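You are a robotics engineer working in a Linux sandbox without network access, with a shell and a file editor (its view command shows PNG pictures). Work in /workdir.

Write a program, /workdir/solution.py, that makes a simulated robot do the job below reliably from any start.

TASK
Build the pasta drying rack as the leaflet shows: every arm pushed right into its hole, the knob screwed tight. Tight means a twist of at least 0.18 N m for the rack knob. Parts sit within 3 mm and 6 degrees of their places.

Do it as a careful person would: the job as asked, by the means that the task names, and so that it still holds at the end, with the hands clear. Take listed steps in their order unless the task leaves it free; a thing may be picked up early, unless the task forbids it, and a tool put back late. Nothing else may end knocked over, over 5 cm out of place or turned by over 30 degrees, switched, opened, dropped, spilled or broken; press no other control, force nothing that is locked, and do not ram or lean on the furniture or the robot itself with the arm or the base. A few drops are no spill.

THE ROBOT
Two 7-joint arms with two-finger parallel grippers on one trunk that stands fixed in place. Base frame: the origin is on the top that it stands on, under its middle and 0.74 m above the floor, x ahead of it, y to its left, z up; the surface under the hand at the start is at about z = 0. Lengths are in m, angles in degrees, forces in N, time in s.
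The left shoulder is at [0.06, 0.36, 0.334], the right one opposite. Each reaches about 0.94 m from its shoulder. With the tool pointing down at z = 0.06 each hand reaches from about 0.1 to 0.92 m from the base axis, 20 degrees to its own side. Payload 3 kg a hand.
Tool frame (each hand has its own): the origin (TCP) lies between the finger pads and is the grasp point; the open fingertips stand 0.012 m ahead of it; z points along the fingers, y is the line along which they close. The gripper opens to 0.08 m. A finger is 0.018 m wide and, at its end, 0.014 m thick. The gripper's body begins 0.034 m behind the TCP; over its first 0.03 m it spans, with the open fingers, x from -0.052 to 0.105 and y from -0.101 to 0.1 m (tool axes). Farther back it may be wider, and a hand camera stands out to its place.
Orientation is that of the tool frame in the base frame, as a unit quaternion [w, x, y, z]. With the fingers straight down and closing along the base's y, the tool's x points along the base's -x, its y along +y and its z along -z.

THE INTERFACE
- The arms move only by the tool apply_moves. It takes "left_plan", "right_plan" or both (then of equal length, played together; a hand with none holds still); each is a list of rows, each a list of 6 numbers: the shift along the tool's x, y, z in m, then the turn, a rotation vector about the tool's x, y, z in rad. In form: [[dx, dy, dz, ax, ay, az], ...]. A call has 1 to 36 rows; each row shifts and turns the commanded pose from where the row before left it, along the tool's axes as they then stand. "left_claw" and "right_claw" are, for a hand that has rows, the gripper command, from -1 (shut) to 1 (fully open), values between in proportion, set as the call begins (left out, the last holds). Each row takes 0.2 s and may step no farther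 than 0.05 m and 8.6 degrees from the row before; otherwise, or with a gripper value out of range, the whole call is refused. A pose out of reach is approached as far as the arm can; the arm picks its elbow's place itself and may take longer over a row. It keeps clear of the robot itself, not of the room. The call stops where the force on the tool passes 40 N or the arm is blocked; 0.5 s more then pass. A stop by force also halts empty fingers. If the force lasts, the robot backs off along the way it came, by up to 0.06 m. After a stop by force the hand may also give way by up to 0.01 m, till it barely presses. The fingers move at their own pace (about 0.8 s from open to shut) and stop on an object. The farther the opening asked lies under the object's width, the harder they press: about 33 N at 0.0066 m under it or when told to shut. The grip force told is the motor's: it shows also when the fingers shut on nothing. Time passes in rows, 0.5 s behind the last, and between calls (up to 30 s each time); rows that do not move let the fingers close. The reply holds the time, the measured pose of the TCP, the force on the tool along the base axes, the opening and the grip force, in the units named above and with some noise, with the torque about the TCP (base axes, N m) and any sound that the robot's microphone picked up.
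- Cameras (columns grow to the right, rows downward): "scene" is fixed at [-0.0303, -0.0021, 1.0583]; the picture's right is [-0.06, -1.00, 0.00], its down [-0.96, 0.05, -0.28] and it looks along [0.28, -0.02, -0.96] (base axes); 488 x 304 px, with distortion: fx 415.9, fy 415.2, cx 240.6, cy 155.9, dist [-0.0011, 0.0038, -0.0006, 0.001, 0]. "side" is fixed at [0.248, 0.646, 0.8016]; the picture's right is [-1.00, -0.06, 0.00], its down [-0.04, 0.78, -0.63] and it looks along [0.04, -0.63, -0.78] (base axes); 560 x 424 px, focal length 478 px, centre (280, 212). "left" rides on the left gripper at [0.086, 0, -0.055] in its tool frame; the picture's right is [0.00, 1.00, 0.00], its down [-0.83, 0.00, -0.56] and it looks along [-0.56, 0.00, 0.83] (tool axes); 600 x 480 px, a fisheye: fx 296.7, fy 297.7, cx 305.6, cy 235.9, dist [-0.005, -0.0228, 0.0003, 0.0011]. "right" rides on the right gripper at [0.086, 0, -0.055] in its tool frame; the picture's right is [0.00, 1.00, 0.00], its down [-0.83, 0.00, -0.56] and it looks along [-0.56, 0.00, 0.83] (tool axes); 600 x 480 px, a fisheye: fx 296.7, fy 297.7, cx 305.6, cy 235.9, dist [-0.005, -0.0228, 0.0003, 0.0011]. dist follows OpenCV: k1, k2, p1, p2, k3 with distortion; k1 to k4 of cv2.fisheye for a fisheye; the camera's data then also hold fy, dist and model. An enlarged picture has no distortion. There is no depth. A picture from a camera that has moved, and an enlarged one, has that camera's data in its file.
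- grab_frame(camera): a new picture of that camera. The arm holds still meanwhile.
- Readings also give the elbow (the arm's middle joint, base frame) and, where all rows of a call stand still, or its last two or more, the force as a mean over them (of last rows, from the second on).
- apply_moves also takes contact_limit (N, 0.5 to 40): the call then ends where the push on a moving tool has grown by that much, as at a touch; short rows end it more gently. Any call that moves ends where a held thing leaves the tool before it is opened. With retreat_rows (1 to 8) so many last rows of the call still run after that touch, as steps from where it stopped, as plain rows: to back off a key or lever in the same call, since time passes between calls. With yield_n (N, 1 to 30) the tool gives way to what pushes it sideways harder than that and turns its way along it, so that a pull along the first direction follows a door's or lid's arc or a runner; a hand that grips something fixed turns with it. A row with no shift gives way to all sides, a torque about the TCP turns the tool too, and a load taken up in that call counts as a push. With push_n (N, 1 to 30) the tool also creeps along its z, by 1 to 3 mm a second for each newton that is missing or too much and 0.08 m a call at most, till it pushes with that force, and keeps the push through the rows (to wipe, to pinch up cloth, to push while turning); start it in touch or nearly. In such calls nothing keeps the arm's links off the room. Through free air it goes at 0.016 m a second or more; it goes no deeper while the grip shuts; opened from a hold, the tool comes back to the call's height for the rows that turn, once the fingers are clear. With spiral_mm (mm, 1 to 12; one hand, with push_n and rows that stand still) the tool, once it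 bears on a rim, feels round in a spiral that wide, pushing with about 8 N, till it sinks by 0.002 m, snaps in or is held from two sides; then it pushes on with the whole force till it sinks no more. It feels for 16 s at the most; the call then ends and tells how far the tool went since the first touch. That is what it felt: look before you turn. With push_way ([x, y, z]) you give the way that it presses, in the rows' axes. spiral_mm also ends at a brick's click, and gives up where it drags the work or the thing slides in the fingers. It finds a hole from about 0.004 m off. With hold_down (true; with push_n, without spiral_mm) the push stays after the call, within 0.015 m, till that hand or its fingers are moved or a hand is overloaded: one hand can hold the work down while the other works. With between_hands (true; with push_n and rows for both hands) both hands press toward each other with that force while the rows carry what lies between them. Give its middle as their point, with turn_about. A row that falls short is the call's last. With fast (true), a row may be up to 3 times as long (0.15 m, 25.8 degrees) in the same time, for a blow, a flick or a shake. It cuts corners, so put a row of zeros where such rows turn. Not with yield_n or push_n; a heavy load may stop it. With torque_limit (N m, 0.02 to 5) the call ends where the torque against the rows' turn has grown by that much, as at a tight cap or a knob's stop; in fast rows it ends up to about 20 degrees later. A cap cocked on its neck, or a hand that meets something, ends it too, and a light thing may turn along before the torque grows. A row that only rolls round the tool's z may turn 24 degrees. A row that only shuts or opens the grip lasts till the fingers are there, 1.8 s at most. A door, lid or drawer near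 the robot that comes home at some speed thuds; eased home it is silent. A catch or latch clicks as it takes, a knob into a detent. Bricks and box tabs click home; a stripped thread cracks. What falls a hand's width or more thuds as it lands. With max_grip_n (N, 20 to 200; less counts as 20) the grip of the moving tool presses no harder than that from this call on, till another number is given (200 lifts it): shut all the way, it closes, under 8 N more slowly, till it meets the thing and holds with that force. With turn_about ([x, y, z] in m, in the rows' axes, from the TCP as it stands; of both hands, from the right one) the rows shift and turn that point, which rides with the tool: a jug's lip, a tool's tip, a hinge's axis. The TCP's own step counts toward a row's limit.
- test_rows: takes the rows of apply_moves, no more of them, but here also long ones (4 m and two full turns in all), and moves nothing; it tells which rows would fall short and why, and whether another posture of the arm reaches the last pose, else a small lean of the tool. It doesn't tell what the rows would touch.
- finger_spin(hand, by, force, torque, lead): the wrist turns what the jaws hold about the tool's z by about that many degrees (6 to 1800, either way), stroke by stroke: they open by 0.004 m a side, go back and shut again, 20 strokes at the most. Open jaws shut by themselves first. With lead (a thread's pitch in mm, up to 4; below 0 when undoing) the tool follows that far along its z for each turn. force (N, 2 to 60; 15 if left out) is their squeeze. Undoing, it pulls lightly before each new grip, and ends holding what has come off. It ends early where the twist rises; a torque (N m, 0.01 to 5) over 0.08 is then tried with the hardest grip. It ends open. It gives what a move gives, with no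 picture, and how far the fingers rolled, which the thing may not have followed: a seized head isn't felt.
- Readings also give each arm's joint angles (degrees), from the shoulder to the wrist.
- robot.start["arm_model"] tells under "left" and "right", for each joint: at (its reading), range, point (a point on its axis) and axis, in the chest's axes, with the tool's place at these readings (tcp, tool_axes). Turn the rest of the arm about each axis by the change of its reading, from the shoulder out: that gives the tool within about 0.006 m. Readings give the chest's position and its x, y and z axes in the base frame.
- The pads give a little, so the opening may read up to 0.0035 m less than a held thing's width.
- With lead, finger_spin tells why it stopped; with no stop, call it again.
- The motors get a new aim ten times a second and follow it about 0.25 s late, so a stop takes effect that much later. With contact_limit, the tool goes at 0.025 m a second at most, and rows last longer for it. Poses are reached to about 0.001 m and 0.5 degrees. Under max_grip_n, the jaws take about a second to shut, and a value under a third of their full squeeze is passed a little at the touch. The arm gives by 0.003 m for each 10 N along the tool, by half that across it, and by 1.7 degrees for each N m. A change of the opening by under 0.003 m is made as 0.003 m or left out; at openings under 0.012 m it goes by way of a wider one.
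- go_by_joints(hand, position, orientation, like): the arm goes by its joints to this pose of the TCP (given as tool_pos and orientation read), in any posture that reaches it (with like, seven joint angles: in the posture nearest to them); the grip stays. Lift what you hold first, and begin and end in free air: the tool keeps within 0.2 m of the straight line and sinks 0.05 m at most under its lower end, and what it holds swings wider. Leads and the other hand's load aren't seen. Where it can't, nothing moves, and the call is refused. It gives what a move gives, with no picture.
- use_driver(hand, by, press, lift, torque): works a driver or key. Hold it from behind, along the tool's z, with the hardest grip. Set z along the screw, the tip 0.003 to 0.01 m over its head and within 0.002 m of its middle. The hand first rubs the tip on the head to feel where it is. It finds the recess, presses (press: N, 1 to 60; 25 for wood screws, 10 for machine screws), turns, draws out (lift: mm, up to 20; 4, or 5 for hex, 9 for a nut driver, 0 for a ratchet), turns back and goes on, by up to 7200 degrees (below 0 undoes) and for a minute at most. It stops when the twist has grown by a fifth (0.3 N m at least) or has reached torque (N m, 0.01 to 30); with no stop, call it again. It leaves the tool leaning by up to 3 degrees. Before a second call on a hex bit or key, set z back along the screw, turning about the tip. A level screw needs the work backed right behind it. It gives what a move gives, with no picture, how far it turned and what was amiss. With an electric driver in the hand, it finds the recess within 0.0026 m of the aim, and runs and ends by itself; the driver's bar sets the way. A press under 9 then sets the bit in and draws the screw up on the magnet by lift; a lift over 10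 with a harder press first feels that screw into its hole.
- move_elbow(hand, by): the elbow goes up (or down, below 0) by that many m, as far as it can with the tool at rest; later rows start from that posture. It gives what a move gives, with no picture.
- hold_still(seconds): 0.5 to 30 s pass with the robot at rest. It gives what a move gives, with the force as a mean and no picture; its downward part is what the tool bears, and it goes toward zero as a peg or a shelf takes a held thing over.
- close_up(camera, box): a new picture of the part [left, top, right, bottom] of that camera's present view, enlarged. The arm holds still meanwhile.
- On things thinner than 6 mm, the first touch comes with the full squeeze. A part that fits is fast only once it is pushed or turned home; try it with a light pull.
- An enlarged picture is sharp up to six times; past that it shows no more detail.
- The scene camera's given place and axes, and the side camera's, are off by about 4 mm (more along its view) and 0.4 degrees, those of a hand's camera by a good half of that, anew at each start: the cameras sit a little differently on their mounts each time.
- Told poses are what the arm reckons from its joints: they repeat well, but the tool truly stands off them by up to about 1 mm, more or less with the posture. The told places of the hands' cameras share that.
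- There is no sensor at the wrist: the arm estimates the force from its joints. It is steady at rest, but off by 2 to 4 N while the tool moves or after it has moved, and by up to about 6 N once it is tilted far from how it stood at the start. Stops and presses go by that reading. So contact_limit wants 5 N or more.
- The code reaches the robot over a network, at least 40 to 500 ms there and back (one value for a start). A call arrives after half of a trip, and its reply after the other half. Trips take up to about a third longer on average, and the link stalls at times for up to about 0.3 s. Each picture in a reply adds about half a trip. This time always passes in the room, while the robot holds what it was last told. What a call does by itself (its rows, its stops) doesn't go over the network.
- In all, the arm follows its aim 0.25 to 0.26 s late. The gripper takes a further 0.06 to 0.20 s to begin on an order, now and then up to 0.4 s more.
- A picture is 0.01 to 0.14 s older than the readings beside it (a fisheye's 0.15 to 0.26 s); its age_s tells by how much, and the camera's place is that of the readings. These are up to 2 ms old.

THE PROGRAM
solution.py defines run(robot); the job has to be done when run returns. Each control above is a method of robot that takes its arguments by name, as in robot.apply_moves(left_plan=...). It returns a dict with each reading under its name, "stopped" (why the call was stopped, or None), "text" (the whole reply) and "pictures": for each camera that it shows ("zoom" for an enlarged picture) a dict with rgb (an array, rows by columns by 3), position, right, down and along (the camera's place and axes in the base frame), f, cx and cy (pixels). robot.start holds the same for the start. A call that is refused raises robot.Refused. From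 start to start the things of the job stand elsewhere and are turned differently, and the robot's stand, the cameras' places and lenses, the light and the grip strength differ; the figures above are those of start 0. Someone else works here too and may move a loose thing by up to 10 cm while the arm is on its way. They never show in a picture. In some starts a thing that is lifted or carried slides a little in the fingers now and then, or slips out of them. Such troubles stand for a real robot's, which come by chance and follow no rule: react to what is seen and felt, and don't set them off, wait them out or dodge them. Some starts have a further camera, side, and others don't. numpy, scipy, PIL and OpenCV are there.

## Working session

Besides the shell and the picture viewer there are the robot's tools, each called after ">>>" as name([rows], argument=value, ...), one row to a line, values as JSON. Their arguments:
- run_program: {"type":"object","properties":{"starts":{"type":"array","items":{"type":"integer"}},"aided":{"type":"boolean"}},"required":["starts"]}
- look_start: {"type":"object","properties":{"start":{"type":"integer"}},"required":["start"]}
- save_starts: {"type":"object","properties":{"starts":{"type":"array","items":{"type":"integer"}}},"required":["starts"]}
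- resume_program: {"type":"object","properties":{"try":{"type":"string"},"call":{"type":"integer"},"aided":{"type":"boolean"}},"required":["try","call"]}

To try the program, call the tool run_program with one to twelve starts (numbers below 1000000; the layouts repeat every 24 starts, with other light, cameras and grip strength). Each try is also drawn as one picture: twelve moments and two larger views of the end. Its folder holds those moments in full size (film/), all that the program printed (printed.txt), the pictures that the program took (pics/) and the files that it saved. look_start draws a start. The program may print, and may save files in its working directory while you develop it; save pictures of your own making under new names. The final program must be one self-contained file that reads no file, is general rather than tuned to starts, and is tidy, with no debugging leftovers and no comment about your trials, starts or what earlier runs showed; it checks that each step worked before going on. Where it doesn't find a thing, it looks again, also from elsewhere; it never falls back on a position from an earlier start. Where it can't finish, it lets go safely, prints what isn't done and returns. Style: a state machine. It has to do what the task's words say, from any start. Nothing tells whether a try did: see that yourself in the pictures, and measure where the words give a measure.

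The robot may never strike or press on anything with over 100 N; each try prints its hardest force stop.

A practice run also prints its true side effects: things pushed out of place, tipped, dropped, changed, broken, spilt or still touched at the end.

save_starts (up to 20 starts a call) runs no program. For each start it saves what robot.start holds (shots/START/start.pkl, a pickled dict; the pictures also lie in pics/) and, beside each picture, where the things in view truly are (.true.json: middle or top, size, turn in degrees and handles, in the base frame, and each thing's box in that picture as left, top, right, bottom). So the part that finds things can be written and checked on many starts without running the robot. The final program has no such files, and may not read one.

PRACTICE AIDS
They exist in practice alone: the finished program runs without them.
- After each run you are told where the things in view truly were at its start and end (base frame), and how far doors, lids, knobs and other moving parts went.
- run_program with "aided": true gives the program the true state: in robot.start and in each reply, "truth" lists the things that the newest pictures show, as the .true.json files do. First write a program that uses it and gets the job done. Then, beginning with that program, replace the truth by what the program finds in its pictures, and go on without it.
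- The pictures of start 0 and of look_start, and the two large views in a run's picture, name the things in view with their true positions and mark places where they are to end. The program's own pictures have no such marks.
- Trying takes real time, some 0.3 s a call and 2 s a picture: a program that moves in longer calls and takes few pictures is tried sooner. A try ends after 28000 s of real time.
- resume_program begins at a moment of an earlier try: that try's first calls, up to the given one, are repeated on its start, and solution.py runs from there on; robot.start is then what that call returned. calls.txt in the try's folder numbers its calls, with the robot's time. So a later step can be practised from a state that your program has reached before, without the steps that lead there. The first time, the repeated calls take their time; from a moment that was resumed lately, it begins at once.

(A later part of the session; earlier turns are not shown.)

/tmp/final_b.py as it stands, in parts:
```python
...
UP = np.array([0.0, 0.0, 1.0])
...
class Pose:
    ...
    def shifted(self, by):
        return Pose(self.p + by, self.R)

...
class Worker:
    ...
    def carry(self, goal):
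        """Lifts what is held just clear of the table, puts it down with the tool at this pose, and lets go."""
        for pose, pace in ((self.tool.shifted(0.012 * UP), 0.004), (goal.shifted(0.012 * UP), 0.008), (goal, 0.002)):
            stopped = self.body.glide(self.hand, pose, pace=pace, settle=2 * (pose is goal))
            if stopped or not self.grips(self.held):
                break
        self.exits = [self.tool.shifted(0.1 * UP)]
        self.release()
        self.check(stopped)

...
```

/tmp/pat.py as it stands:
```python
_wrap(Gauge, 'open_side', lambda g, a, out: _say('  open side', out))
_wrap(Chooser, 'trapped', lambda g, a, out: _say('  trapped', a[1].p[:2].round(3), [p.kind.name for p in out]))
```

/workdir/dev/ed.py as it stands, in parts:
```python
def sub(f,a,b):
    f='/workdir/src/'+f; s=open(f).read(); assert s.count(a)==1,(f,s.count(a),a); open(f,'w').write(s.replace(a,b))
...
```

```bash
cd /workdir && grep -E '^(8[6-9]|9[0-5]) ' runs/058_start88/moves.txt | cut -c1-330; sed -n 39p runs/058_start88/log.txt; grep -h 'MOVE_STAND\|fit stand' runs/058_start88/log.txt | head -8 | cut -c1-150;  echo; grep -n -B7 -A22 ' c206   enter' runs/058_start81/log.txt | cut -c1-150;  grep -E '^(20[0-9]|21[0-9]|22[0-6]) ' runs/058_start81/moves.txt | cut -c1-250
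```

```text
86 179.9 apply l 3 [294.1, -104.6, 337.0] [-0.001, -0.004, 1.0, -0.002] F [0.6, 0.3, 0.1] M [-0.04, 0.15, 0.01] w 0.0256 q [49.9, -5.0, 13.1, 123.6, 1.5, 61.2, 62.7] 
89 182.2 apply l 2 [291.8, -105.5, 297.1] [-0.001, -0.004, 1.0, -0.001] F [-1.1, 0.4, 0.3] M [-0.01, -0.05, 0.01] w 0.0256 q [49.8, -2.6, 13.6, 127.0, 0.9, 55.5, 63.3] 
90 185.4 apply l 12 [293.6, -105.3, 262.3] [0.0, -0.004, 1.0, 0.003] F [-0.7, 0.8, 0.1] M [-0.05, -0.08, 0.01] w 0.0256 q [49.6, 0.3, 13.8, 129.0, -0.3, 50.9, 64.1] 
91 186.8 apply l 1 [293.6, -105.3, 262.5] [0.0, -0.002, 1.0, 0.002] F [-0.7, 1.1, 0.1] M [-0.13, -0.07, -0.15] w 0.0099 q [49.6, 0.3, 13.8, 129.1, -0.2, 50.8, 63.7] 
92 188.4 apply l 4 [293.1, -105.5, 275.0] [-0.001, -0.004, 1.0, 0.004] F [0.1, 1.6, -12.5] M [0.05, 0.0, 0.08] w 0.0099 q [49.5, -0.6, 13.9, 128.0, 0.0, 53.1, 63.9] 
93 189.7 apply l 4 [304.0, -101.0, 277.5] [0.004, -0.004, 1.0, 0.004] F [0.1, 0.6, -0.3] M [-0.05, -0.01, 0.02] w 0.0162 q [48.9, -0.8, 13.4, 128.0, -0.6, 52.9, 63.1] stopped in row 3 (left hand): the force on the tool passed its limit at 40 N (the readings are from after the stop); the commanded pose is now the measured one
94 192.0 apply l 1 [304.3, -98.9, 276.9] [0.002, -0.004, 1.0, 0.003] F [-0.3, 0.6, -0.4] M [-0.03, -0.14, 0.02] w 0.0262 q [48.7, -1.0, 13.3, 128.3, -0.2, 52.8, 62.6] 
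95 193.8 apply l 5 [303.2, -102.4, 376.5] [0.002, -0.004, 1.0, 0.003] F [0.1, 0.2, -0.9] M [0.0, -0.01, 0.02] w 0.0262 q [48.2, -6.1, 13.7, 118.8, 1.2, 67.3, 61.9] 
  268  157.5 c84 SEARCH -> CHOOSE arm(0.390,0.041,23,q1.36) spa(0.444,-0.264,18,q1.18) arm(0.377,-0.357,21,q1.18) arm(0.379,-0.398,22,q1.34) arm(0.389,0.081,21,q1.36) arm(0.382,-0.438,24,q1.36) gre(0.184,0.041,18,q1.36) arm(0.391,0.160,23,q1.35) arm(0.391,0.120,23,q1.35) arm(0.391,0.200,23,q1.33) red(0.079,0.165,14,q1.42) whi(0.249,0.229,19,q1.07) arm(0.391,0.239,21,q1.35) spa(0.240,-0.419,16,q1.21) kno(0.220,-0.517,22,q0.93) arm(0.371,-0.319,22,q1.22) arm(0.386,-0.519,24,q1.35) arm(0.383,-0.479,24,q1.34)
   57   45.9 c37   fit stand q0.81 s1.00 p[293.6, -104.6, -0.1] d[-2.2, -0.0, -0.1] [-0.0, -0.0, -0.0] yaw0.5 
  268  157.5 c84 CHOOSE -> MOVE_STAND 
  321  179.9 c88   fit stand q0.78 s1.00 p[292.6, -105.7, 0.1] d[-0.9, -1.3, 0.3] [-0.0, -0.0, 0.0] yaw0.5 
  377  230.8 c126   fit stand q0.78 s1.00 p[303.4, -97.5, -0.1] d[1.1, 1.4, -0.1] [-0.0, -0.0, -0.0] yaw1.1 
  377  230.8 c126 CHOOSE -> MOVE_STAND 
  404  248.9 c130   fit stand q0.80 s1.00 p[303.4, -97.7, -0.2] d[0.1, -0.3, -0.2] [-0.0, -0.0, 0.0] yaw1.1 
  418  264.6 c140   fit stand q0.80 s1.00 p[335.9, -108.0, -0.1] d[0.3, -0.6, -0.1] [-0.0, -0.0, -0.0] yaw1.1 
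  418  264.6 c140 MOVE_STAND -> CHOOSE 

119-  528  401.9 c195   fit grip q0.86 s0.96 p[414.6, -268.9, 94.0] d[-0.2, 0.0, 0.3] [-0.0, -0.1, -0.0] yaw-53.1 
120-  528  401.9 c195 PICK -> INSERT 
121-  541  414.1 c199   at left 0.60 [190.2, -97.4, 252.0] dq 2.0
122-  542  414.1 c200   fit hub q0.74 s0.88 p[339.8, -42.9, 163.5] d[0.8, -0.2, 0.8] [-0.0, -0.1, 0.4] yaw-1.4 
123-  546  416.8 c202   fit grip q0.79 s0.96 p[232.0, -40.4, 203.3] d[-0.5, -0.6, -0.0] [-0.0, 0.5, -0.1] yaw10.0 
124-  549  419.1 c204   fit peep q0.83 s0.45 p[339.3, -43.0, 163.6] d[-0.5, -0.2, 0.1] [-0.0, -0.0, -0.4] yaw-1.8 
125-  557  424.4 c206   fit peep q0.72 s0.38 p[343.2, -43.7, 164.2] d[4.0, -0.6, 0.6] [0.0, 0.1, -0.3] yaw-2.1 
126:  557  424.4 c206   enter False F [1.0, 0.6, 0.1]
127-  562  427.3 c208   fit grip q0.74 s0.95 p[232.3, -38.9, 163.4] d[-0.1, 0.4, 0.4] [0.0, -0.1, 0.0] yaw159.7 
128-  565  429.5 c210   fit peep q0.83 s0.44 p[338.5, -43.2, 163.5] d[-1.2, -0.3, -0.1] [-0.0, -0.0, -0.6] yaw-2.0 
129-  572  434.7 c212   fit peep q0.75 s0.39 p[342.9, -43.6, 164.0] d[4.3, -0.3, 0.5] [0.0, 0.1, -0.5] yaw-2.5 
130-  572  434.7 c212   enter False F [-0.1, 0.8, -1.5]
131-  576  437.4 c214   fit grip q0.73 s0.96 p[232.5, -39.8, 164.2] d[-0.4, -0.0, 0.1] [-0.0, -0.0, -0.1] yaw-125.1 
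132-  581  439.6 c216   fit peep q0.92 s0.38 p[338.5, -43.2, 163.6] d[-1.2, -0.4, 0.1] [0.0, -0.0, -0.4] yaw-1.8 
133-  586  444.8 c217   enter False F [-7.0, 3.7, 1.6]
134-  589  446.4 c219   fit grip q0.73 s0.95 p[234.1, -39.2, 165.6] d[0.3, 0.2, -0.3] [0.0, -0.1, 0.1] yaw158.5 
135-  592  448.6 c221   fit peep q0.82 s0.49 p[340.1, -43.7, 163.5] d[0.3, -0.8, -0.1] [0.0, -0.0, -0.7] yaw-2.1 
136-  598  453.9 c223   fit peep q0.58 s0.44 p[338.3, -43.8, 163.4] d[-1.8, -0.1, -0.1] [-0.0, -0.0, -0.5] yaw-2.6 
137-  598  453.9 c223   enter True F [-0.5, -0.7, 1.6]
138-  601  458.4 c225   pressed [-5.2, 1.3, 3.6] -1.0
139-  606  463.9 c229   fit hub q0.71 s0.87 p[339.8, -43.5, 163.5] d[0.0, -0.6, 0.8] [-0.1, -0.1, -0.2] yaw-2.0 
140-  608  463.9 c230   fit arm q0.79 s0.84 p[328.3, -42.6, 162.8] d[-0.0, 0.5, -0.5] [-0.0, -0.5, -0.0] yaw178.2 
141-  608  463.9 c230   arm (0, 2) True 
142-  608  463.9 c230 INSERT -> CHOOSE 
143-  609  463.9 c230 CHOOSE -> PICK arm [390.4, 181.0, 24.2] right INSERT (0, 0) score 0.44 q[23.0, 41.0, 39.0, 107.0, -35.0, 45.0, -99.0]
144-  619  481.2 c236   at right 0.22 [390.6, 180.7, 103.3] dq 0.0
145-  620  481.2 c237   fit lying q0.95 s1.00 p[390.8, 180.8, 24.7] d[0.4, 0.2, 0.4] [0.0, 0.1, -0.0] yaw-179.9 
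146-  624  486.8 c239   feel left -0.2 F [1.3, 1.9, 1.0] off [0.5, 1.0, 0.2]
147-  625  488.4 c240   shut 0.0108
148-  629  490.7 c242   fit grip q0.83 s0.92 p[389.7, 181.4, 98.5] d[-0.6, 0.5, 0.4] [-0.0, 0.2, 0.0] yaw-101.4 
201 416.8 apply l 4 [247.2, -40.5, 206.9] [0.174, 0.017, 0.985, -0.004] F [-0.7, 0.3, -0.7] M [-0.14, -0.1, -0.14] w 0.0111 q [59.4, -8.4, 8.8, 151.1, -32.2, 33.0, 92.7] 
203 419.1 apply l 3 [246.8, -39.2, 167.1] [0.173, 0.017, 0.985, -0.004] F [0.3, 0.6, -0.4] M [-0.26, 0.08, -0.19] w 0.0111 q [57.3, -2.5, 9.4, 151.4, -39.9, 28.0, 99.8] 
205 424.4 apply l 17 [256.6, -41.0, 167.7] [0.173, 0.017, 0.985, -0.004] F [1.0, 0.6, 0.1] M [-0.17, 0.06, -0.16] w 0.0111 q [56.6, -1.8, 8.9, 150.5, -40.0, 27.8, 98.7] 
207 427.3 apply l 5 [247.2, -39.4, 167.5] [0.179, 0.017, 0.984, -0.005] F [2.1, 1.3, -1.7] M [-0.15, 0.14, -0.16] w 0.0111 q [57.1, -2.5, 9.7, 151.3, -41.3, 28.1, 101.2] 
209 429.5 apply l 2 [246.5, -40.0, 167.3] [0.173, 0.016, 0.985, -0.004] F [1.6, 0.8, -1.7] M [-0.07, 0.17, -0.18] w 0.0111 q [57.2, -2.4, 9.6, 151.3, -39.8, 28.0, 99.9] 
211 434.7 apply l 17 [255.5, -40.4, 167.5] [0.173, 0.016, 0.985, -0.004] F [-0.1, 0.8, -1.5] M [-0.21, -0.11, -0.09] w 0.0111 q [56.5, -1.9, 9.1, 150.7, -40.0, 27.8, 98.9] 
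213 437.4 apply l 5 [247.0, -40.4, 168.1] [0.176, 0.021, 0.984, -0.002] F [0.7, 1.3, -1.1] M [-0.29, 0.13, -0.25] w 0.0111 q [57.0, -2.4, 9.9, 151.1, -40.3, 28.3, 99.8] 
215 439.6 apply l 2 [246.6, -39.9, 169.7] [0.175, 0.018, 0.984, -0.004] F [0.3, 1.6, -0.5] M [-0.4, 0.17, -0.25] w 0.0111 q [57.0, -2.8, 9.8, 151.4, -39.6, 28.3, 99.5] 
217 444.8 apply l 17 [252.2, -40.9, 170.4] [0.176, 0.018, 0.984, -0.004] F [-7.0, 3.7, 1.6] M [-0.22, -0.01, -0.04] w 0.0111 q [56.6, -2.5, 9.6, 150.9, -40.0, 28.2, 99.2] 
218 446.4 apply l 3 [249.0, -39.9, 169.3] [0.175, 0.017, 0.984, -0.004] F [1.1, 2.2, -0.7] M [-0.13, 0.07, -0.09] w 0.0111 q [56.7, -2.6, 9.8, 151.2, -39.8, 28.1, 99.4] 
220 448.6 apply l 2 [246.8, -40.4, 164.6] [0.175, 0.018, 0.984, -0.004] F [0.8, 0.6, -0.9] M [-0.14, 0.09, -0.14] w 0.0111 q [56.7, -1.9, 10.0, 151.2, -40.7, 27.7, 100.5] 
222 453.9 apply l 17 [257.2, -41.0, 165.7] [0.173, 0.018, 0.985, -0.005] F [-0.5, -0.7, 1.6] M [-0.19, -0.2, -0.06] w 0.0111 q [55.9, -1.4, 9.4, 150.5, -40.6, 27.4, 99.0] 
224 457.1 apply l 6 [267.6, -41.4, 165.0] [0.173, 0.018, 0.985, -0.005] F [-3.3, 1.9, 3.5] M [-0.3, -0.36, -0.2] w 0.0111 q [55.2, -0.7, 8.8, 149.8, -41.0, 26.9, 98.1] 
225 458.4 apply l 2 [267.7, -41.2, 165.0] [0.173, 0.019, 0.985, -0.005] F [-5.2, 1.3, 3.6] M [-0.31, -0.34, -0.25] w 0.0111 q [55.1, -0.7, 8.8, 149.9, -41.0, 26.8, 97.9] 
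226 460.2 apply l 1 [267.7, -41.2, 165.2] [0.173, 0.019, 0.985, -0.006] F [-0.6, 1.3, -0.3] M [-0.23, -0.25, -0.16] w 0.0281 q [55.1, -0.8, 8.8, 149.9, -41.0, 26.8, 98.0] 
```

```bash
cd /workdir && grep -n -B9 -A32 ' c396   enter' runs/058_start92/log.txt | cut -c1-150; echo; grep -n -B6 -A16 ' c486   enter' runs/058_start93/log.txt | cut -c1-150
```

```text
214-  839  585.1 c380   fit lying q0.90 s1.00 p[389.9, -444.9, 22.0] d[-2.1, 0.4, -0.4] [0.1, -1.5, -0.0] yaw-179.8 
215-  842  589.2 c382   feel left 0.1 F [-0.3, -0.4, 1.1] off [-0.9, -0.3, -0.1]
216-  843  590.4 c383   shut 0.0108
217-  848  592.3 c385   fit grip q0.90 s0.95 p[388.6, -444.6, 99.2] d[0.3, -0.4, -1.6] [-0.0, 1.5, -0.1] yaw178.1 
218-  848  592.3 c385 PICK -> INSERT 
219-  858  599.2 c389   at right 0.16 [277.8, -224.4, 342.0] dq 2.0
220-  859  599.2 c390   fit hub q0.73 s0.89 p[335.4, -112.7, 211.3] d[-2.0, 0.2, 0.4] [-0.1, 0.1, 1.0] yaw4.7 
221-  862  601.0 c392   fit grip q0.80 s0.93 p[245.9, -172.5, 249.7] d[-0.4, 0.4, 1.1] [-0.0, 0.4, -0.1] yaw-11.7 
222-  865  603.3 c395   fit peep q0.77 s0.53 p[335.7, -112.6, 211.0] d[0.4, 0.1, -0.3] [0.1, -0.0, -0.8] yaw4.0 
223:  870  607.5 c396   enter False F [-4.8, -2.4, -0.1]
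224-  874  609.0 c398   fit grip q0.78 s0.93 p[246.2, -171.5, 211.9] d[0.4, -0.0, -0.2] [-0.0, -1.0, -0.0] yaw-159.9 
225-  878  611.1 c401   fit peep q0.75 s0.41 p[336.3, -112.0, 211.1] d[1.0, 0.6, -0.2] [0.1, -0.0, -0.1] yaw4.6 
226-  884  615.3 c402   enter False F [-5.3, -3.1, 0.4]
227-  888  617.1 c404   fit grip q0.73 s0.97 p[246.0, -172.1, 212.8] d[0.2, 0.2, -0.8] [-0.0, -1.6, 0.1] yaw-150.6 
228-  891  619.3 c407   fit peep q0.70 s0.36 p[336.6, -112.5, 211.1] d[1.2, 0.2, -0.2] [0.0, -0.0, -0.8] yaw3.9 
229-  896  623.5 c408   enter False F [-4.1, -4.1, 0.6]
230-  900  625.0 c410   fit grip q0.74 s0.94 p[246.7, -172.2, 214.7] d[0.1, -0.3, -0.0] [-0.0, -2.0, 0.0] yaw-143.2 
231-  904  627.2 c413   fit peep q0.76 s0.22 p[336.6, -112.4, 211.1] d[1.2, 0.2, -0.2] [0.0, -0.0, -0.6] yaw4.2 
232-  911  631.3 c414   enter False F [-4.7, -5.2, 3.8]
233-  914  632.9 c416   fit grip q0.75 s0.93 p[247.2, -171.8, 208.2] d[0.1, -0.0, 0.1] [0.0, -0.9, -0.0] yaw-145.5 
234-  918  635.0 c419   fit peep q0.89 s0.20 p[336.9, -112.3, 211.2] d[1.5, 0.3, -0.1] [0.0, -0.0, -0.2] yaw4.5 
235-  923  639.2 c420   enter False F [-5.6, -2.7, 2.9]
236-  927  640.8 c422   fit grip q0.78 s0.92 p[245.8, -170.4, 211.2] d[0.5, 0.0, 0.4] [0.0, -0.6, -0.2] yaw-157.0 
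237-  930  642.9 c425   fit peep q0.72 s0.20 p[336.3, -112.4, 211.2] d[0.9, 0.2, -0.1] [0.0, 0.0, 0.1] yaw4.8 
238-  937  647.1 c427   fit peep q0.60 s0.24 p[336.1, -112.9, 211.1] d[-0.2, -0.4, -0.1] [0.0, -0.0, 3.2] yaw8.0 
239-  937  647.1 c427   enter True F [-1.2, -1.3, 2.1]
240-  946  651.0 c430   pressed [-5.8, -3.6, 1.1] 0.0
241-  952  655.0 c434   fit hub q0.69 s0.76 p[336.2, -113.3, 211.4] d[0.8, -0.6, 0.5] [0.2, -1.3, 1.4] yaw5.1 
242-  953  655.0 c435   fit arm q0.76 s0.82 p[326.1, -120.3, 210.6] d[-0.2, -0.2, 0.3] [0.6, -0.6, -0.0] yaw-146.2 
243-  953  655.0 c435   arm (2, 2) True 
244-  953  655.0 c435 INSERT -> CHOOSE 
245-  954  655.0 c435 CHOOSE -> PICK arm [388.0, -366.3, 23.0] right INSERT (2, 0) score 0.51 q[-45.0, 8.0, 43.0, 150.0, -9.0, 45.0, -174.0]
246-  961  662.3 c438   at right 0.28 [415.0, -365.4, 97.2] dq 2.0
247-  962  662.3 c439   fit lying q0.91 s1.00 p[389.3, -365.1, 24.2] d[1.2, -1.2, 1.3] [-0.2, -0.1, -0.0] yaw0.3 
248-  964  666.4 c441   feel left -0.3 F [-0.7, -0.1, 1.4] off [0.1, 0.2, 0.3]
249-  966  667.8 c442   shut 0.0111
250-  969  669.9 c444   fit grip q0.82 s1.00 p[415.7, -364.5, 94.7] d[0.2, -0.4, -0.1] [-0.1, 0.2, -0.2] yaw39.1 
251-  969  669.9 c444 PICK -> INSERT 
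252-  980  678.0 c448   at right 0.70 [426.2, 18.4, 300.4] dq 1.0
253-  982  678.0 c449   fit hub q0.79 s0.90 p[337.0, -113.3, 212.1] d[0.8, -0.0, 1.2] [0.3, -1.3, 0.4] yaw4.1 
254-  986  680.4 c451   fit grip q0.75 s1.00 p[427.6, -52.3, 251.1] d[0.1, -0.1, 0.1] [0.0, -0.0, 0.1] yaw135.9 
255-  990  682.7 c454   fit peep q0.75 s0.43 p[337.5, -113.1, 212.3] d[0.5, 0.2, 0.2] [0.0, 0.0, -0.1] yaw4.1 

306-  999  712.2 c476   fit grip q0.77 s0.60 p[414.8, -365.8, 95.0] d[0.8, 0.1, -1.8] [0.0, -0.0, -0.0] yaw179.2 
307-  999  712.2 c476 PICK -> INSERT 
308- 1007  718.0 c479   at right 0.12 [260.3, -181.9, 373.6] dq 1.0
309- 1008  718.0 c480   fit hub q0.66 s0.77 p[273.2, -101.2, 211.5] d[2.4, -0.7, 0.7] [-0.4, 0.6, 0.6] yaw5.5 
310- 1012  720.1 c482   fit grip q0.78 s0.62 p[184.1, -163.0, 253.0] d[0.1, -0.4, -1.1] [-0.1, -0.0, 0.2] yaw-7.5 
311- 1016  722.5 c485   fit peep q0.00 s0.00 p[273.2, -101.2, 211.5] d[0.0, 0.0, 0.0] [0.0, 0.0, 0.0] yaw5.5 
312: 1022  726.6 c486   enter False F [-8.9, -4.6, 3.0]
313- 1027  728.2 c488   fit grip q0.72 s0.62 p[186.2, -161.9, 211.2] d[0.0, -0.2, 0.1] [-0.0, 0.0, 0.0] yaw26.7 
314- 1030  729.5 c490   fit peep q0.00 s0.00 p[273.2, -101.2, 211.5] d[0.0, 0.0, 0.0] [0.0, 0.0, 0.0] yaw5.5 
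315- 1037  733.6 c491   enter False F [-7.1, -4.2, 3.9]
316- 1041  735.2 c493   fit grip q0.69 s0.62 p[185.5, -161.6, 211.1] d[0.1, 0.5, -0.2] [-0.0, -0.0, 0.1] yaw47.4 
317- 1045  737.4 c496   fit peep q0.00 s0.00 p[273.2, -101.2, 211.5] d[0.0, 0.0, 0.0] [0.0, 0.0, 0.0] yaw5.5 
318- 1052  741.5 c498   fit peep q0.00 s0.00 p[273.2, -101.2, 211.5] d[0.0, 0.0, 0.0] [0.0, 0.0, 0.0] yaw5.5 
319- 1052  741.5 c498   enter True F [-1.3, -1.0, 1.0]
320- 1060  745.5 c501   pressed [-5.8, -2.6, -0.3] -0.2
321- 1067  749.9 c505   fit hub q0.58 s0.78 p[274.1, -100.9, 211.4] d[0.9, 0.3, 0.6] [-0.2, 0.1, 0.6] yaw5.4 
322- 1068  749.9 c506   fit arm q0.80 s0.80 p[264.0, -107.4, 210.8] d[0.0, 0.4, 0.0] [0.3, -0.3, 0.0] yaw-145.1 
323- 1068  749.9 c506   arm (2, 2) True 
324- 1068  749.9 c506 INSERT -> CHOOSE 
325- 1069  749.9 c506 CHOOSE -> PICK spacer [432.1, -614.2, 12.1] right THREAD None score 0.88 q[20.0, 18.0, -49.0, 146.0, 33.0, 26.0, 1.0]
326- 1073  756.1 c509   at right 0.88 [431.4, -614.7, 98.5] dq 2.0
327- 1075  756.1 c510   fit lying q0.62 s1.00 p[432.1, -613.4, 12.6] d[-0.4, 0.7, 0.5] [-1.0, 0.0, 0.0] yaw-29.8 
328- 1078  760.4 c512   feel left -0.3 F [-2.0, -0.1, -0.1] off [0.1, -0.3, 0.3]
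```

```bash
cd /workdir && ./py - <<'P'
from ed import *
sub('60_worker.py', '(goal.shifted(0.012 * UP), 0.008), (goal, 0.002)', '(goal.shifted(0.012 * UP), 0.004), (goal, 0.002)')
P
dev/build.sh && cp solution.py /tmp/final_b.py && dev/build.sh dev/hook.py /tmp/pat.py
```

```text
(no output)
```

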